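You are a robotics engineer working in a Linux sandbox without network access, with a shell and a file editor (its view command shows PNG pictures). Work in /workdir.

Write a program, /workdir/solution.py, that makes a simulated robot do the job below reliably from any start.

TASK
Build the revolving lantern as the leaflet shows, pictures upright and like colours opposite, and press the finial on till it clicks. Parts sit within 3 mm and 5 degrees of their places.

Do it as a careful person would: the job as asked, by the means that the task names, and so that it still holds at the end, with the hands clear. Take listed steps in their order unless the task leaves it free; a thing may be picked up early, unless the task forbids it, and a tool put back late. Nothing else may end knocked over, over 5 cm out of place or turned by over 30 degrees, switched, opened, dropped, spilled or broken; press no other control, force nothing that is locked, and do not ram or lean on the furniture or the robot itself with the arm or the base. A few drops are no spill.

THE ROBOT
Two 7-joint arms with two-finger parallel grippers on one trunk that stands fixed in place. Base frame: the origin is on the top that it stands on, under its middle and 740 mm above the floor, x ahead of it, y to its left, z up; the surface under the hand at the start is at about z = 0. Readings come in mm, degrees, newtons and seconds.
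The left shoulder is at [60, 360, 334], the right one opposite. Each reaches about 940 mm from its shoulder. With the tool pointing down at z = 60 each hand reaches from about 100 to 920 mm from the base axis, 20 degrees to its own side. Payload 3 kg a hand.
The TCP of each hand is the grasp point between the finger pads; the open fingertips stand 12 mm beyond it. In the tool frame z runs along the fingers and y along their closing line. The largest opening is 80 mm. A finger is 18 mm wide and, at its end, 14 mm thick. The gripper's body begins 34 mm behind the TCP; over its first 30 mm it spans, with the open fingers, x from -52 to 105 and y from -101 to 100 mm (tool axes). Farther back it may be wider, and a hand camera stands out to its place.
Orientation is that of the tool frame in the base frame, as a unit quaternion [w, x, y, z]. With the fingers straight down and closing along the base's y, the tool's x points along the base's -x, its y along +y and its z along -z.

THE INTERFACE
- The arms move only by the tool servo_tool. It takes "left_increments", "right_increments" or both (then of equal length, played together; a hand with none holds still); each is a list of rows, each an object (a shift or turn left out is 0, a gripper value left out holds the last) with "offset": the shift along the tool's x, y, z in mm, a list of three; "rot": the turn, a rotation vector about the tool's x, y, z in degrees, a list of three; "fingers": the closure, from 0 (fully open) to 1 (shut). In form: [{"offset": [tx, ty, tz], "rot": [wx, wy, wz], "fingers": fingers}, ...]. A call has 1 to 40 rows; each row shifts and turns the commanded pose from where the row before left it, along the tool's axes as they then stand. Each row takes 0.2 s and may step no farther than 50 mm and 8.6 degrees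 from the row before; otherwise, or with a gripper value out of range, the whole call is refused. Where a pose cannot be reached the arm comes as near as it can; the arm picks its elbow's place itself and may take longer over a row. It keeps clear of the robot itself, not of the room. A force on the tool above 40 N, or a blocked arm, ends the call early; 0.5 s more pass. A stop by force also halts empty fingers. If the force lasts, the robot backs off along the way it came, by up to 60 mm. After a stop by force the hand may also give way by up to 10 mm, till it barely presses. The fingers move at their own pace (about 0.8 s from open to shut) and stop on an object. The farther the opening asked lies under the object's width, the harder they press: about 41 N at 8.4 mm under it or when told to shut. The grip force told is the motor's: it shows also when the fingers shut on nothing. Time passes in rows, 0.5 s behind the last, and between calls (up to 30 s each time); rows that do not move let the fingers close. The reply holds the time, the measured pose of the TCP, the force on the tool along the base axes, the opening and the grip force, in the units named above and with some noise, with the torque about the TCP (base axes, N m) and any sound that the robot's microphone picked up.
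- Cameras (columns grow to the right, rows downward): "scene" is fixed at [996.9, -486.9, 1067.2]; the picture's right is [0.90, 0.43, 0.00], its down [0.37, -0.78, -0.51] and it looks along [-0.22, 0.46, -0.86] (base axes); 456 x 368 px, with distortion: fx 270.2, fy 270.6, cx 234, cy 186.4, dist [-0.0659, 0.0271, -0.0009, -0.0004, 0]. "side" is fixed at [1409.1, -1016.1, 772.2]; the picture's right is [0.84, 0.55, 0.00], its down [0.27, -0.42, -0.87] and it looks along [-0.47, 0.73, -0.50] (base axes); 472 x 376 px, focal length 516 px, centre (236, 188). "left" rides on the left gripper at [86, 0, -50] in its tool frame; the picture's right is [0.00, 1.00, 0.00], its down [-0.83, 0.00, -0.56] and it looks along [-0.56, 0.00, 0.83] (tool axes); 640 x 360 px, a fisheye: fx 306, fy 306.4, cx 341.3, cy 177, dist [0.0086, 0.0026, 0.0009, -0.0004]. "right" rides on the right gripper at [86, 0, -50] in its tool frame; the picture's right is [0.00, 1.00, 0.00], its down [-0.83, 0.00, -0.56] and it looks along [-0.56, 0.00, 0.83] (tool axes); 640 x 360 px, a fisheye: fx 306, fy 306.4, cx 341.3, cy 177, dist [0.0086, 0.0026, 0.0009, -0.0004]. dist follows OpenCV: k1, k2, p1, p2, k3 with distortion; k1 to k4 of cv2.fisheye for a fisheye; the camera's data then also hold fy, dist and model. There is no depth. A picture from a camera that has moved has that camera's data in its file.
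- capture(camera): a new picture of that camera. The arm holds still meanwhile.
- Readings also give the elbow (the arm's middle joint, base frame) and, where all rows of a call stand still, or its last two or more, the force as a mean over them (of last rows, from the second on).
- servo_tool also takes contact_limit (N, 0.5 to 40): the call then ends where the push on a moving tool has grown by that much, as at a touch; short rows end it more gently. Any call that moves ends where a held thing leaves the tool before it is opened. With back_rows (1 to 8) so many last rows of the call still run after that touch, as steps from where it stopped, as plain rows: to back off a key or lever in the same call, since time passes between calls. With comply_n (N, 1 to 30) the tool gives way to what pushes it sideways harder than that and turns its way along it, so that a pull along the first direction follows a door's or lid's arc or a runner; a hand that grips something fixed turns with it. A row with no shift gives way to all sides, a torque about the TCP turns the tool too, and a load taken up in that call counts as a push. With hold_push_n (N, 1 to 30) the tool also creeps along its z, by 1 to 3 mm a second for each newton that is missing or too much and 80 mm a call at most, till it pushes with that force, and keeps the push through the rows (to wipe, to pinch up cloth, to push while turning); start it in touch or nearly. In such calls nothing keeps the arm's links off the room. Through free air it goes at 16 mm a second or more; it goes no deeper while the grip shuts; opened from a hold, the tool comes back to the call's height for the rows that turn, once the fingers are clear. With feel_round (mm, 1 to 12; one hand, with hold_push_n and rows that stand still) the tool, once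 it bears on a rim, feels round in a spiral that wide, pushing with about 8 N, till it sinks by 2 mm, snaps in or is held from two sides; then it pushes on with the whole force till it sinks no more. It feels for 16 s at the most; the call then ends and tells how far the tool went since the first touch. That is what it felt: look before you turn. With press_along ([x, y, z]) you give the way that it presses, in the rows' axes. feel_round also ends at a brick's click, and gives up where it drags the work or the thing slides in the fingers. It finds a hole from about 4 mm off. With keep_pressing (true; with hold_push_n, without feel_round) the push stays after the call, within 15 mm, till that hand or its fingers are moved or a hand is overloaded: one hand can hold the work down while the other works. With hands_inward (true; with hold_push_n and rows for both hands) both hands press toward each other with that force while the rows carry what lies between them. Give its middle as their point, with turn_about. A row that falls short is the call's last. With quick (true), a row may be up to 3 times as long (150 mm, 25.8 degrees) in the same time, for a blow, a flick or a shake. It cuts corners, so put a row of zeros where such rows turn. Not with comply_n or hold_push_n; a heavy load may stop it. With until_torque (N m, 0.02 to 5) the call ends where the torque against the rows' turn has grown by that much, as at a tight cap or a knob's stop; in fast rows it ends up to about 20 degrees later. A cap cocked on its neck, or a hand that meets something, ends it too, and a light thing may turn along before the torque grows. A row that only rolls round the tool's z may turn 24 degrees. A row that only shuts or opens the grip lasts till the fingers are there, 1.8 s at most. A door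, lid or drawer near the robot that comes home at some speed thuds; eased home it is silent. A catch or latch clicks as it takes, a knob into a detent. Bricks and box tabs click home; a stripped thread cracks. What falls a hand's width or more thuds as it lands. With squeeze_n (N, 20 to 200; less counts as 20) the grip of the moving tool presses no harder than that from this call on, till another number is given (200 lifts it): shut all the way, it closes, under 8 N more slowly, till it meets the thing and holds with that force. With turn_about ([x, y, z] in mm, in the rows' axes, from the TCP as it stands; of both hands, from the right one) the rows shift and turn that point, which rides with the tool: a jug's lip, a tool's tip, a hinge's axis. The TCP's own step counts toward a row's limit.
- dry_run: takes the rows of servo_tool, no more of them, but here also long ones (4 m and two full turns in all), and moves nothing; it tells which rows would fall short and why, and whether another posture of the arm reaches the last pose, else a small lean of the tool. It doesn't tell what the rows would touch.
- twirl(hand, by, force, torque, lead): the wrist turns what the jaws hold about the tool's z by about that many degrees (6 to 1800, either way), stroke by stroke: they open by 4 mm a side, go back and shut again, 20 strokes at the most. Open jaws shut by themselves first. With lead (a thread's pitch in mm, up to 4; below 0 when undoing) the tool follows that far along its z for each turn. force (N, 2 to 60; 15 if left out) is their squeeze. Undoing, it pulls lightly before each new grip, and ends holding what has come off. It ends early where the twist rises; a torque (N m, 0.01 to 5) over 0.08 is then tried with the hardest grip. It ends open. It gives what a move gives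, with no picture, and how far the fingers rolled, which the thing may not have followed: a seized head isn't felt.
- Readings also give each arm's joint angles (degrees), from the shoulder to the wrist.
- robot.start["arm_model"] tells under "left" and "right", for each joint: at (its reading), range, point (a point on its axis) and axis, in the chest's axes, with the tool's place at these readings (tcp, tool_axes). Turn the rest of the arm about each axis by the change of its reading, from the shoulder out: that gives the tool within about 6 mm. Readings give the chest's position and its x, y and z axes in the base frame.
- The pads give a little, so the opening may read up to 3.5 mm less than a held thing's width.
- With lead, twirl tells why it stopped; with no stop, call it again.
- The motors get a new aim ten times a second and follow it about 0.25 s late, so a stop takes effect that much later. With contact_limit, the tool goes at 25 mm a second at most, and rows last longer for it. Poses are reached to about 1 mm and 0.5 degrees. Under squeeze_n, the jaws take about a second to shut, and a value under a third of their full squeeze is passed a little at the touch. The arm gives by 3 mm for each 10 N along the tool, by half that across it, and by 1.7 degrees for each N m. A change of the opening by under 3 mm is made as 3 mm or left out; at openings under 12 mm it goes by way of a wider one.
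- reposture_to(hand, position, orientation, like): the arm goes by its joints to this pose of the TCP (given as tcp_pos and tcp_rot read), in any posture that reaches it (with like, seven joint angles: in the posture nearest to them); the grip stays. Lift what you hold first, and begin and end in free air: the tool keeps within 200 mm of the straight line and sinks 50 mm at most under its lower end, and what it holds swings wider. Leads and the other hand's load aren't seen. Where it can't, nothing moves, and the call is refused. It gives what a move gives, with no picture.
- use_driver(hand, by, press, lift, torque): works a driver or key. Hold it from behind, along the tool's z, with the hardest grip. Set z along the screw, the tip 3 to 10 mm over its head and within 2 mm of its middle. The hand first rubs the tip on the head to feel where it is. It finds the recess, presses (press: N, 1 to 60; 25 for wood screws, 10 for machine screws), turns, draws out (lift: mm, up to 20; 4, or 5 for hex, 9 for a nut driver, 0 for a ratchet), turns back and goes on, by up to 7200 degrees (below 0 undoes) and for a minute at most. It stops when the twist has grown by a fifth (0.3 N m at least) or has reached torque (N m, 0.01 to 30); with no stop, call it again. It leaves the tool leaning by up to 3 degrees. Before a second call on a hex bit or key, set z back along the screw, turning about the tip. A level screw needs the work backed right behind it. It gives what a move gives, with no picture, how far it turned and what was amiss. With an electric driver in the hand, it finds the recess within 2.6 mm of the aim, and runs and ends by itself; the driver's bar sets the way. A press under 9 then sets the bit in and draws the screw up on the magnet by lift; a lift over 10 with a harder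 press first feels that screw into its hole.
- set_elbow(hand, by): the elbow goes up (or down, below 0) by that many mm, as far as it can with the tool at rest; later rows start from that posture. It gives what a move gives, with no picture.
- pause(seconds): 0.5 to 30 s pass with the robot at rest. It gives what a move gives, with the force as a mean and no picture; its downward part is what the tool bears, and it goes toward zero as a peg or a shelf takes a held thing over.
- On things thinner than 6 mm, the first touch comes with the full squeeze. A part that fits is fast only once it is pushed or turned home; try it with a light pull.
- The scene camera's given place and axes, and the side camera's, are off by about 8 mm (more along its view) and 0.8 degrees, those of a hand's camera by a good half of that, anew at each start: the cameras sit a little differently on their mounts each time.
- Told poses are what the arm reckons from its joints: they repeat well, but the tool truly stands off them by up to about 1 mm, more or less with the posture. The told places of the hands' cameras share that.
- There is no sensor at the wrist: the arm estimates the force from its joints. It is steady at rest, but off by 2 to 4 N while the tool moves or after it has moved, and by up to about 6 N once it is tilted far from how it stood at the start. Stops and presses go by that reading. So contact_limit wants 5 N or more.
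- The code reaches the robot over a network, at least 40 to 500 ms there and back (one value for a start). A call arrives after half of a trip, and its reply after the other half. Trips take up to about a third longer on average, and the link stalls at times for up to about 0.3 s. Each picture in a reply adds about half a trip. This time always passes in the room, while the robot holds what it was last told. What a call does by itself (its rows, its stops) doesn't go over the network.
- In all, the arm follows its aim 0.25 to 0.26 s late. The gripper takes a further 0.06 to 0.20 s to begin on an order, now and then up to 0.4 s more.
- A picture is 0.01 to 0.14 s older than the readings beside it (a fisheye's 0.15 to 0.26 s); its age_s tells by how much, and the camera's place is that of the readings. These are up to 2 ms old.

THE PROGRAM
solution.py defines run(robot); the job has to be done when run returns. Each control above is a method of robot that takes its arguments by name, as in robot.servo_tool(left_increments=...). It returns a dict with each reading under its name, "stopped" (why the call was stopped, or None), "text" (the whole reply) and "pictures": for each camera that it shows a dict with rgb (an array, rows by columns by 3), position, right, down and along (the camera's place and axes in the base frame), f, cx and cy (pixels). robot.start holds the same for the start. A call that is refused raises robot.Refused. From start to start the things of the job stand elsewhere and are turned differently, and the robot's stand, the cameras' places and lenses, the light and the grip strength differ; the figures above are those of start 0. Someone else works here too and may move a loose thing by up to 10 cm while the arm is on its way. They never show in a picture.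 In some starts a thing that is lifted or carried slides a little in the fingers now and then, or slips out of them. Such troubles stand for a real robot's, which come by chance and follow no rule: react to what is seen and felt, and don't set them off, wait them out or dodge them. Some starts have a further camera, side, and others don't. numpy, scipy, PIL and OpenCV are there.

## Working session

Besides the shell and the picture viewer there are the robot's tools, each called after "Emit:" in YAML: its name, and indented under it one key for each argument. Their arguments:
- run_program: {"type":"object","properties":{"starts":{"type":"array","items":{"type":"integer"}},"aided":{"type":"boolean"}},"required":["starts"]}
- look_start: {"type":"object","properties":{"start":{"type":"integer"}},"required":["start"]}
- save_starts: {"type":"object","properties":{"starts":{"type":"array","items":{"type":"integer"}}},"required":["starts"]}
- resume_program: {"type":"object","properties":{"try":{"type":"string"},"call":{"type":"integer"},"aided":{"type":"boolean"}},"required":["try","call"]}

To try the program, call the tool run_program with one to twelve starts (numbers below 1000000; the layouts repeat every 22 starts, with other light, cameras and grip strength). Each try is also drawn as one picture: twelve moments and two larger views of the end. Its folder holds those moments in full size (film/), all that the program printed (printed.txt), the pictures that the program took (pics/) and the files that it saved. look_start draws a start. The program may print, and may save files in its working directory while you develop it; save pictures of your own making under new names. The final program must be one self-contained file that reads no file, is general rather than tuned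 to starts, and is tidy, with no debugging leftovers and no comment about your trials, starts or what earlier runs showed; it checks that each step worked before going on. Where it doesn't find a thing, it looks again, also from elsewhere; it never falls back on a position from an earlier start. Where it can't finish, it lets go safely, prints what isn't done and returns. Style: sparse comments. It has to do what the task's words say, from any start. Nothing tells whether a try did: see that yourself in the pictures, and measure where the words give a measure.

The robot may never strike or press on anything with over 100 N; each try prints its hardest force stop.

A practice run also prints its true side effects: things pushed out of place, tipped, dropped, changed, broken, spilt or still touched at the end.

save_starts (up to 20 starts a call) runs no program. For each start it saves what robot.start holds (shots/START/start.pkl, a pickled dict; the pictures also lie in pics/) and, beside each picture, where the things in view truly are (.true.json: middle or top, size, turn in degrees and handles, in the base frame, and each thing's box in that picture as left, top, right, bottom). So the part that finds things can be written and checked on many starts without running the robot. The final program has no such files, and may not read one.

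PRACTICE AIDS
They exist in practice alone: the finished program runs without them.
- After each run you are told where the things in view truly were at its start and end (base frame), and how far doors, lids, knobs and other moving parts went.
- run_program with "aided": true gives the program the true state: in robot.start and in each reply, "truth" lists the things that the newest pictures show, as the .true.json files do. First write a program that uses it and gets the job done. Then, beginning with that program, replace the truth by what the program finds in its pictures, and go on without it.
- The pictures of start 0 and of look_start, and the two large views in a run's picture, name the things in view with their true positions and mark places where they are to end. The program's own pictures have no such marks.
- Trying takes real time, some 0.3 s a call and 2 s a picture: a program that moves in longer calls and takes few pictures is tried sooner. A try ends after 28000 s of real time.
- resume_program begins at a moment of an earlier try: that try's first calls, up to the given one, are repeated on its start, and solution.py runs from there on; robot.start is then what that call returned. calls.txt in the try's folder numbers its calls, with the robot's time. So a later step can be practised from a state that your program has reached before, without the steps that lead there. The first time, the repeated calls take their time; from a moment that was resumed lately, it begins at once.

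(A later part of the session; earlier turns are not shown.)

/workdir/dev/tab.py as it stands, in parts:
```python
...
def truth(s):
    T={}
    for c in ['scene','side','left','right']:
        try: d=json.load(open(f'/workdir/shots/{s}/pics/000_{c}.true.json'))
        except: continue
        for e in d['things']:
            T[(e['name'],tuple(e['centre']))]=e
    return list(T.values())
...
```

```bash
cd /workdir; ls; ls dev; ls runs
```

```text
dev
pics
runs
shots
solution.py
start0
view
kin.py
lib0.py
m1.py
m2.py
m3.py
m4.py
m5.py
meas.py
montage.py
show.py
tab.py
tab2.py
vis.py
002_start1
004_start0
005_start0
006_start0
006_start19
007_start16
008_start0
009_start1
009_start10
009_start2
009_start3
009_start4
009_start5
009_start6
009_start7
009_start8
009_start9
010_start11
010_start12
010_start13
010_start14
010_start15
010_start16
010_start17
010_start18
010_start20
010_start21
```

```bash
cd /workdir; cat dev/lib0.py dev/kin.py dev/vis.py dev/meas.py dev/tab.py dev/show.py; cat solution.py
```

```text
import numpy as np, time, json, pickle
from scipy.spatial.transform import Rotation as Rot
def q2R(q): return Rot.from_quat([q[1],q[2],q[3],q[0]]).as_matrix()
DOWN=np.diag([-1.,1,-1])
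def Rz(a): return Rot.from_euler('z',a,degrees=True).as_matrix()
def Ry(a): return Rot.from_euler('y',a,degrees=True).as_matrix()
def Rx(a): return Rot.from_euler('x',a,degrees=True).as_matrix()
def tool(yaw,tilt=0): return Rz(yaw)@Ry(-tilt)@DOWN
CAMP=np.array([86,0,-50.]); CAMA=np.array([-0.5628,0,0.8266])
class B:
    def __init__(s,robot):
        s.r=robot; s.last=robot.start; s.n=0; s.log=[]
    def pose(s,h): return np.array(s.last[h+'_tcp_pos'],float), q2R(s.last[h+'_tcp_rot'])
    def rows(s,p0,R0,p1,R1,step=45,rstep=8):
        rv=Rot.from_matrix(R0.T@R1).as_rotvec(degrees=True)
        n=int(max(1,np.ceil(np.linalg.norm(p1-p0)/step),np.ceil(np.linalg.norm(rv)/rstep)))
        out=[];R=R0
        for i in range(n):
            out.append({'offset':(R.T@(p1-p0)/n).tolist(),'rot':(rv/n).tolist()})
            R=R@Rot.from_rotvec(rv/n,degrees=True).as_matrix()
        return out
    def go(s,h,p,R=None,fingers=None,step=45,**kw):
        p0,R0=s.pose(h); p=np.array(p,float)
        if R is None:R=R0
        rows=s.rows(p0,R0,p,R,step)
        if fingers is not None:
            for r in rows:r['fingers']=fingers
        while rows:
            s.last=s.r.servo_tool(**{h+'_increments':rows[:40]},**kw); rows=rows[40:]
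            if s.last['stopped']: break
        p1,R1=s.pose(h)
        self_log('go',h,np.round(p,1),'err',np.round(p1-p,1),round(float(np.degrees(Rot.from_matrix(R.T@R1).magnitude())),2),s.last['stopped'],'F',s.last[h+'_ft_force'],'q',s.last[h+'_joint angles'],'t',s.last['time_s'],list(s.last.get('pictures',{})))
        return s.last
    def cap(s,h,tag=''):
        r=s.r.capture(camera=h); s.last=r if h+'_tcp_pos' in r or 'left_tcp_pos' in r else s.last
        s.log.append((tag,h,r))
        return r['pictures'][h]
    def look(s,h,target,dist,R,tag=''):
        p=np.array(target,float)-R@CAMA*dist-R@CAMP
        s.go(h,p,R); s.r.pause(seconds=0.5); return s.cap(h,tag)
    def save(s): pickle.dump(s.log,open('log.pkl','wb'))
def self_log(*a):
    print(*a,file=open('log.txt','a'))
def T(psi,tau,spin): return Rz(psi)@Ry(-tau)@DOWN@Rz(-spin)
import numpy as np
from scipy.spatial.transform import Rotation as Rot
DH=[(0,0,0),(0,0,-90),(0,316,90),(82.5,0,90),(-82.5,384,-90),(0,0,90),(88,0,90)]
SH={'left':np.array([60,360,334.]),'right':np.array([60,-360,334.])}
def toQ(h,r):
    r=np.array(r,float); s=1 if h=='right' else -1
    return np.radians([s*r[0],r[1],s*r[2],-r[3],s*r[4],180-r[5],s*r[6]])
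def fk(h,Q):
    Q=np.atleast_2d(Q); n=len(Q)
    T=np.tile(np.eye(4),(n,1,1)); T[:,:3,3]=SH[h]; out=[]
    for i,(a,d,al) in enumerate(DH):
        ca,sa=np.cos(np.radians(al)),np.sin(np.radians(al)); c,s=np.cos(Q[:,i]),np.sin(Q[:,i])
        A=np.zeros((n,4,4)); A[:,0,0]=c;A[:,0,1]=-s;A[:,0,3]=a
        A[:,1,0]=s*ca;A[:,1,1]=c*ca;A[:,1,2]=-sa;A[:,1,3]=-sa*d
        A[:,2,0]=s*sa;A[:,2,1]=c*sa;A[:,2,2]=ca;A[:,2,3]=ca*d;A[:,3,3]=1
        T=T@A; out.append(T)
    A=np.diag([-1.,-1,1,1]);A[2,3]=207
    out.append(T@A)
    return np.stack(out,1)
def jac(F):
    z=F[:,:7,:3,2];o=F[:,:7,:3,3];p=F[:,7,:3,3]
    return np.concatenate([np.cross(z,p[:,None]-o),z],2).transpose(0,2,1)
def q2R(q): return Rot.from_quat([q[1],q[2],q[3],q[0]]).as_matrix()
if __name__=='__main__':
    import re
    prev={}
    for line in open('/workdir/runs/005_start0/printed.txt'):
        m=re.match(r'go (\w+).* q (\[.*?\])',line)
        if not m: continue
        h=m[1];Q1=toQ(h,eval(m[2]));F=fk(h,Q1)[0];print(line[:34],np.round(F[7,:3,3],1),'W',np.round(F[4,:3,3]),'E',np.round(F[3,:3,3]),end=' ')
        if h in prev:
            Q=prev[h].copy();F0=fk(h,Q)[0,7];F1=fk(h,Q1)[0,7]
            rv=Rot.from_matrix(F0[:3,:3].T@F1[:3,:3]).as_rotvec()
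            for t in list(np.linspace(0,1,60))+[1,1]:
                p=F0[:3,3]*(1-t)+F1[:3,3]*t;R=F0[:3,:3]@Rot.from_rotvec(rv*t).as_matrix()
                F=fk(h,Q);J=jac(F)[0];e=np.r_[p-F[0,7,:3,3],Rot.from_matrix(R@F[0,7,:3,:3].T).as_rotvec()]
                Q+=np.linalg.pinv(J)@e
            print(h,np.round(np.degrees(prev[h][[0,2,4]])),np.round(np.degrees(Q1[[0,2,4]])),np.round(np.degrees((Q1-Q)[[0,2,4]]),1))
        prev[h]=Q1
import numpy as np, cv2, pickle, time
from scipy.spatial.transform import Rotation as Rot
from scipy.optimize import least_squares
class View:
    def __init__(s,pic,hand):
        s.hand=hand; s.rgb=pic['rgb']
        s.p0=np.array(pic['position'],float)
        u,_,vt=np.linalg.svd(np.array([pic['right'],pic['down'],pic['along']],float).T); s.R0=u@vt
        s.f=np.array([pic['f'],pic.get('fy',pic['f'])]); s.c=np.array([pic['cx'],pic['cy']]); s.k=np.array(pic.get('dist',[0,0,0,0,0]),float)
        s.model=pic.get('model')
        s.mount(np.zeros(6))
    def mount(s,m):
        s.p=s.p0+s.R0@m[:3]; s.R=s.R0@Rot.from_rotvec(m[3:],degrees=True).as_matrix()
    def project(s,P):
        X=(np.asarray(P,float)-s.p)@s.R
        if s.model!='fisheye':
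            x=X[...,:2]/X[...,2:]; r2=(x**2).sum(-1,keepdims=True)
            return x*(1+s.k[0]*r2+s.k[1]*r2**2)*s.f+s.c
        r=np.hypot(X[...,0],X[...,1])+1e-9; t=np.arctan2(r,X[...,2]); t2=t*t; k=s.k
        return X[...,:2]*(t*(1+t2*(k[0]+t2*(k[1]+t2*(k[2]+t2*k[3]))))/r)[...,None]*s.f+s.c
    def local(s,uv):
        x=(np.asarray(uv,float)-s.c)/s.f; d=np.linalg.norm(x,axis=-1)+1e-9; t=d.copy(); k=s.k
        for _ in range(5):
            t2=t*t; t=d/(1+t2*(k[0]+t2*(k[1]+t2*(k[2]+t2*k[3]))))
        return np.concatenate([x*(np.sin(t)/d)[...,None],np.cos(t)[...,None]],-1)
    def ray(s,uv): return s.local(uv)@s.R.T
    def onz(s,uv,z):
        r=s.ray(uv); return s.p+r*((z-s.p[2])/r[...,2])[...,None]
def load(run):
    L=pickle.load(open(f'/workdir/runs/{run}/log.pkl','rb'))
    return [View(r['pictures'][h],h) for tag,h,r in L if h]
def skew(p1,r1,p2,r2):
    n=np.cross(r1,r2); nn=np.linalg.norm(n,axis=-1)+1e-9; b=p2-p1
    d1=(np.cross(b,r2)*n).sum(-1)/nn**2; d2=(np.cross(b,r1)*n).sum(-1)/nn**2
    return (b*n).sum(-1)/nn/np.hypot(d1,d2)*306,d1,d2
def calibrate(V,verbose=False):
    sift=cv2.SIFT_create(contrastThreshold=0.015,enable_precise_upscale=True); F=[]
    for v in V:
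        kp,de=sift.detectAndCompute(cv2.cvtColor(v.rgb,cv2.COLOR_RGB2GRAY),None)
        uv=np.array([k.pt for k in kp]); sz=np.array([k.size for k in kp]); ok=sz<8
        de=np.sqrt(de/de.sum(1,keepdims=True)); F.append((v.local(uv[ok]),de[ok]))
    I=[];J=[];A=[];B=[]
    for i in range(len(V)):
        for j in range(i):
            if np.linalg.norm(V[i].p0-V[j].p0)<40: continue
            a,b=F[i][0],F[j][0]
            e,d1,d2=skew(V[i].p0,(a@V[i].R0.T)[:,None],V[j].p0,(b@V[j].R0.T)[None])
            D=np.sqrt(np.maximum(0,2-2*F[i][1]@F[j][1].T))
            D[(abs(e)>8)|(d1<120)|(d2<120)]=2
            o=np.argsort(D,1)[:,:2]; n=np.arange(len(a))
            ok=(D[n,o[:,0]]<0.75*D[n,o[:,1]])&(D[n,o[:,0]]<0.45)&(D.argmin(0)[o[:,0]]==n)
            I+=[i]*ok.sum();J+=[j]*ok.sum();A.append(a[ok]);B.append(b[o[ok,0]])
    I=np.array(I);J=np.array(J);A=np.vstack(A);B=np.vstack(B)
    H=np.array([v.hand=='left' for v in V]).astype(int); P0=np.array([v.p0 for v in V]);R0=np.array([v.R0 for v in V])
    def res(x,scale):
        m=x[:12].reshape(2,6)[H]; n=x[12:].reshape(-1,6)
        P=P0+np.einsum('nij,nj->ni',R0,m[:,:3])+n[:,:3]; R=R0@Rot.from_rotvec(m[:,3:]+n[:,3:],degrees=True).as_matrix()
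        e=skew(P[I],np.einsum('nij,nj->ni',R[I],A),P[J],np.einsum('nij,nj->ni',R[J],B))[0]
        if scale is None: return e
        return np.r_[np.sign(e)*np.sqrt(np.log1p((e/scale)**2))*scale/0.4,(n/[.4,.4,.4,.04,.04,.04]).ravel(),(x[:12].reshape(2,6)/[5,5,5,.5,.5,.5]).ravel()]
    x=np.zeros(12+6*len(V))
    for sc in (3,1,.5):
        o=least_squares(res,x,args=(sc,),max_nfev=15); x=o.x
    e=res(x,None); cov=np.linalg.inv(o.jac.T@o.jac)
    if verbose: print(len(e),'inl',(abs(e)<1).sum(),'med',np.median(abs(e)).round(2),'\n',x[:12].reshape(2,6).round(2),'\nsd',np.sqrt(np.diag(cov))[:12].round(2),'\nn rms',np.sqrt((x[12:].reshape(-1,6)**2).mean(0)).round(2))
    M={'right':x[:6],'left':x[6:12]}
    for v in V: v.mount(M[v.hand])
    return M
if __name__=='__main__':
    for run in ('006_start0','005_start0','006_start19'):
        t=time.time(); V=load(run); calibrate(V,True); print(time.time()-t)
from vis import *
import os
def cal(run):
    V=load(run); fn=f'/workdir/runs/{run}/M.pkl'
    if os.path.exists(fn): M=pickle.load(open(fn,'rb'))
    else: M=calibrate(V); pickle.dump(M,open(fn,'wb'))
    for v in V: v.mount(M[v.hand])
    return V
def ortho(v,o,ex,ey,xr,yr,res,step=10,gam=1):
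    xs=np.arange(xr[0],xr[1],1/res); ys=np.arange(yr[1],yr[0],-1/res)
    P=np.array(o,float)+xs[None,:,None]*np.array(ex,float)+ys[:,None,None]*np.array(ey,float)
    uv=v.project(P).astype(np.float32)
    im=cv2.remap(v.rgb[:,:,::-1],uv[...,0],uv[...,1],cv2.INTER_CUBIC)
    im=(255*(im/255.)**gam).astype(np.uint8); ov=im.copy()
    for x in range(int(np.ceil(xr[0]/step))*step,int(xr[1]),step):
        c=int(round((x-xr[0])*res)); cv2.line(ov,(c,0),(c,len(ys)),(255,255,0),1); cv2.putText(im,str(x),(c+1,10),0,.35,(255,0,0),1)
    for y in range(int(np.ceil(yr[0]/step))*step,int(yr[1]),step):
        c=int(round((yr[1]-y)*res)); cv2.line(ov,(0,c),(len(xs),c),(255,255,0),1); cv2.putText(im,str(y),(0,c-1),0,.35,(255,0,0),1)
    return cv2.addWeighted(im,.7,ov,.3,0)
def ax(yaw): a=np.radians(yaw); return np.array([np.cos(a),np.sin(a),0]),np.array([-np.sin(a),np.cos(a),0])
Z=np.array([0,0,1.])
def side(v,o,xr,yr,res,step=10,gam=1):
    d=np.array(o,float)-v.p; d[2]=0; d/=np.linalg.norm(d)
    return ortho(v,o,np.cross(d,Z),Z,xr,yr,res,step,gam)
def sheet(ims,fn='/workdir/view/v.png',W=1900):
    rows=[[]];w=0
    for im in ims:
        if w+im.shape[1]>W and rows[-1]: rows.append([]);w=0
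        rows[-1].append(im);w+=im.shape[1]
    Wm=max(sum(i.shape[1] for i in r) for r in rows); out=[]
    for r in rows:
        h=max(i.shape[0] for i in r); a=np.zeros((h,Wm,3),np.uint8);x=0
        for i in r: a[:i.shape[0],x:x+i.shape[1]]=i;x+=i.shape[1]
        out.append(a)
    cv2.imwrite(fn,np.vstack(out))
import json,glob,pickle
def truth(s):
    T={}
    for c in ['scene','side','left','right']:
        try: d=json.load(open(f'/workdir/shots/{s}/pics/000_{c}.true.json'))
        except: continue
        for e in d['things']:
            T[(e['name'],tuple(e['centre']))]=e
    return list(T.values())
if __name__=='__main__':
  names=['lantern base','lantern light','spindle','paper drum','grooved post','yellow lantern panel','pink lantern panel','top frame','lantern roof','finial']
  for n in names:
    print(n)
    for s in range(24):
        print(' ',s,' | '.join(f"{[int(x) for x in e['centre']]} y{e['yaw']:.0f} t{e['tilt']}" for e in truth(s) if e['name']==n), set(tuple(e['size']) for e in truth(s) if e['name']==n) if s<2 else '')
  print(set(e['name'] for s in range(24) for e in truth(s)))
  for s in range(24):
    d=pickle.load(open(f'/workdir/shots/{s}/start.pkl','rb'))
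    print(s,d['left_tcp_pos'],d['right_tcp_pos'],d['chest position'])
import sys,pickle,cv2,numpy as np
L=pickle.load(open(sys.argv[1]+'/log.pkl','rb'))
idx=[int(a) for a in sys.argv[3:]] or range(len(L))
sc=float(sys.argv[2])
ims=[]
for i in idx:
    tag,h,r=L[i]; im=r['pictures'][h]['rgb'][:,:,::-1]
    im=cv2.resize(im,None,fx=sc,fy=sc,interpolation=cv2.INTER_CUBIC)
    im=np.ascontiguousarray(im[::-1,::-1])
    cv2.putText(im,f'{i} {tag}',(5,20),0,0.7,(0,255,255),2); ims.append(im)
n=max(1,int(2000//ims[0].shape[1]))
n=min(n,len(ims))
while len(ims)%n: ims.append(ims[0]*0)
cv2.imwrite('/workdir/view/v.png',np.vstack([np.hstack(ims[i:i+n]) for i in range(0,len(ims),n)]))
import numpy as np, time, json, pickle
from scipy.spatial.transform import Rotation as Rot
def q2R(q): return Rot.from_quat([q[1],q[2],q[3],q[0]]).as_matrix()
DOWN=np.diag([-1.,1,-1])
def Rz(a): return Rot.from_euler('z',a,degrees=True).as_matrix()
def Ry(a): return Rot.from_euler('y',a,degrees=True).as_matrix()
def Rx(a): return Rot.from_euler('x',a,degrees=True).as_matrix()
def tool(yaw,tilt=0): return Rz(yaw)@Ry(-tilt)@DOWN
CAMP=np.array([86,0,-50.]); CAMA=np.array([-0.5628,0,0.8266])
class B:
    def __init__(s,robot):
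        s.r=robot; s.last=robot.start; s.n=0; s.log=[]
    def pose(s,h): return np.array(s.last[h+'_tcp_pos'],float), q2R(s.last[h+'_tcp_rot'])
    def rows(s,p0,R0,p1,R1,step=45,rstep=8):
        rv=Rot.from_matrix(R0.T@R1).as_rotvec(degrees=True)
        n=int(max(1,np.ceil(np.linalg.norm(p1-p0)/step),np.ceil(np.linalg.norm(rv)/rstep)))
        out=[];R=R0
        for i in range(n):
            out.append({'offset':(R.T@(p1-p0)/n).tolist(),'rot':(rv/n).tolist()})
            R=R@Rot.from_rotvec(rv/n,degrees=True).as_matrix()
        return out
    def go(s,h,p,R=None,fingers=None,step=45,**kw):
        p0,R0=s.pose(h); p=np.array(p,float)
        if R is None:R=R0
        rows=s.rows(p0,R0,p,R,step)
        if fingers is not None:
            for r in rows:r['fingers']=fingers
        while rows:
            s.last=s.r.servo_tool(**{h+'_increments':rows[:40]},**kw); rows=rows[40:]
            if s.last['stopped']: break
        p1,R1=s.pose(h)
        self_log('go',h,np.round(p,1),'err',np.round(p1-p,1),round(float(np.degrees(Rot.from_matrix(R.T@R1).magnitude())),2),s.last['stopped'],'F',s.last[h+'_ft_force'],'q',s.last[h+'_joint angles'],'t',s.last['time_s'],list(s.last.get('pictures',{})))
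        return s.last
    def cap(s,h,tag=''):
        r=s.r.capture(camera=h); s.last=r if h+'_tcp_pos' in r or 'left_tcp_pos' in r else s.last
        s.log.append((tag,h,r))
        return r['pictures'][h]
    def look(s,h,target,dist,R,tag=''):
        p=np.array(target,float)-R@CAMA*dist-R@CAMP
        s.go(h,p,R); s.r.pause(seconds=0.5); return s.cap(h,tag)
    def save(s): pickle.dump(s.log,open('log.pkl','wb'))
def self_log(*a):
    print(*a,file=open('log.txt','a'))
def T(psi,tau,spin): return Rz(psi)@Ry(-tau)@DOWN@Rz(-spin)
def run(robot):
    b=B(robot)
    for h,s in (('right',1),('left',-1)):
        p,R=b.pose(h); b.go(h,[p[0],p[1],420])
    for h,s in (('right',1),('left',-1)):
        b.go(h,[500,-450*s,430],tool(0,0))
    for h,s in (('right',1),('left',-1)):
        for p,psi,tau,spin in (((700,-200,380),0,0,-80),((600,-330,400),0,-15,0),((720,-480,370),0,0,90),((720,-160,370),10,5,80),((790,-110,330),15,25,165),((790,-430,330),0,25,180),((700,-400,400),0,0,90),((500,-450,430),0,0,0)):
            if h=='left' and p==(700,-400,400): break
            b.go(h,[p[0],p[1]*s,p[2]],T(psi*s,tau,spin*s))
            if p[2]<430 and p!=(700,-400,400):
                b.cap(h,'survey'); b.log[-1][2].update({k:v for k,v in b.last.items() if k!='pictures'})
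    b.log.append(('start',None,robot.start))
    b.save()
```

View /workdir/start0/pics/000_scene.png

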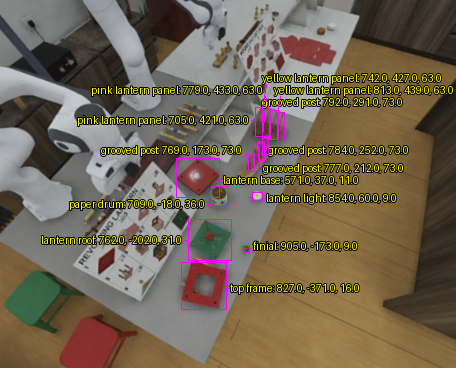

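```bash
cd /workdir; python dev/show.py runs/005_start0 1.5 0 1 2 3; cp view/v.png view/a.png; python dev/show.py runs/005_start0 1.0 5 6 7 8 9 10 11 12 13 14 15 16; cp view/v.png view/b.png; cd dev; python - <<'E'
from tab import truth
for s in range(22):
    T=truth(s)
    def f(n): return ' '.join(f"({e['centre'][0]:.0f},{e['centre'][1]:.0f},y{e['yaw']:.0f})" for e in T if e['name']==n)
    def g(n): return ' '.join(f"({e['centre'][0]:.0f},{e['centre'][1]:.0f})" for e in T if e['name']==n)
    print(s,'B',f('lantern base'),'L',g('lantern light'),'D',g('paper drum'),'F',f('finial'),'R',f('lantern roof'),'Fr',f('top frame'),'S',g('spindle'))
print(set(e['name'] for s in range(22) for e in truth(s)))
E
```

```text
0 B (571,37,y76) L (854,60) D (709,-18) F (905,-173,y166) R (762,-202,y88) Fr (827,-371,y-76) S (762,134)
1 B (765,-9,y83) L (638,82) D (841,147) F (629,-47,y-27) R (737,-217,y97) Fr (812,-425,y-26) S (732,145)
2 B (687,-79,y96) L (847,-47) D (868,45) F (812,-167,y159) R (794,-278,y14) Fr (815,-462,y92) S (728,48)
3 B (647,-55,y-116) L (641,100) D (861,329) F (834,57,y-19) R (842,-158,y-12) Fr (752,-344,y-176) S (733,87)
4 B (573,-8,y-100) L (824,-20) D (854,73) F (716,-29,y-152) R (788,-222,y60) Fr (828,-411,y-92) S (731,84)
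5 B (715,-62,y99) L (836,76) D (853,189) F (854,-28,y-72) R (821,-245,y123) Fr (800,-457,y33) S (734,82)
6 B (654,48,y61) L (859,-20) D (835,261) F (862,88,y-146) R (778,-159,y89) Fr (771,-359,y98) S (731,197)
7 B (584,-95,y8) L (890,124) D (911,-147) F (776,1,y-17) R (751,-154,y98) Fr (751,-462,y64) S (701,46)
8 B (622,99,y-119) L (808,253) D (837,92) F (749,46,y131) R (796,-88,y95) Fr (779,-351,y159) S (706,237)
9 B (701,-13,y84) L (891,448) D (866,14) F (903,-175,y35) R (747,-178,y94) Fr (795,-424,y-60) S (736,113)
10 B (670,-1,y-83) L (829,328) D (837,229) F (900,-238,y71) R (743,-200,y89) Fr (838,-427,y-94) S (709,134)
11 B (700,-3,y83) L (890,178) D (882,291) F (572,96,y-172) R (748,-184,y91) Fr (795,-473,y22) S (780,156)
12 B (629,-18,y-173) L (839,212) D (802,28) F (876,89,y126) R (770,-184,y89) Fr (807,-346,y-172) S (748,125)
13 B (606,-115,y62) L (845,192) D (863,95) F (696,-416,y19) R (822,-137,y159) Fr (821,-358,y-20) S (719,45)
14 B (738,-70,y-3) L (899,125) D (891,211) F (880,-140,y-35) R (801,-244,y81) Fr (797,-463,y86) S (735,72)
15 B (617,-154,y112) L (819,7) D (875,158) F (820,-58,y89) R (816,-187,y-116) Fr (820,-532,y-151) S (727,-8)
16 B (627,5,y-3) L (852,305) D (880,85) F (867,-242,y-133) R (751,-187,y64) Fr (807,-414,y-134) S (741,156)
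17 B (684,18,y80) L (885,166) D (895,267) F (827,-32,y174) R (778,-154,y-88) Fr (790,-425,y-165) S (757,155)
18 B (713,13,y87) L (883,262) D (870,-4) F (890,160,y156) R (759,-158,y-103) Fr (815,-333,y175) S (764,134)
19 B (794,111,y94) L (918,142) D (855,261) F (872,-45,y-98) R (558,139,y76) Fr (849,-279,y7) S (726,223)
20 B (737,15,y89) L (878,-51) D (887,97) F (888,223,y-118) R (753,-187,y-85) Fr (841,-395,y1) S (708,139)
21 B (727,5,y6) L (849,8) D (909,425) F (894,-57,y-55) R (831,-187,y125) Fr (811,-438,y62) S (719,130)
{'pink lantern panel', 'paper drum', 'finial', 'lantern base', 'grooved post', 'lantern roof', 'lantern leaflet', 'spindle', 'top frame', 'xylophone leaflet', 'yellow lantern panel', 'beater', 'gift box leaflet', 'lantern light'}
```

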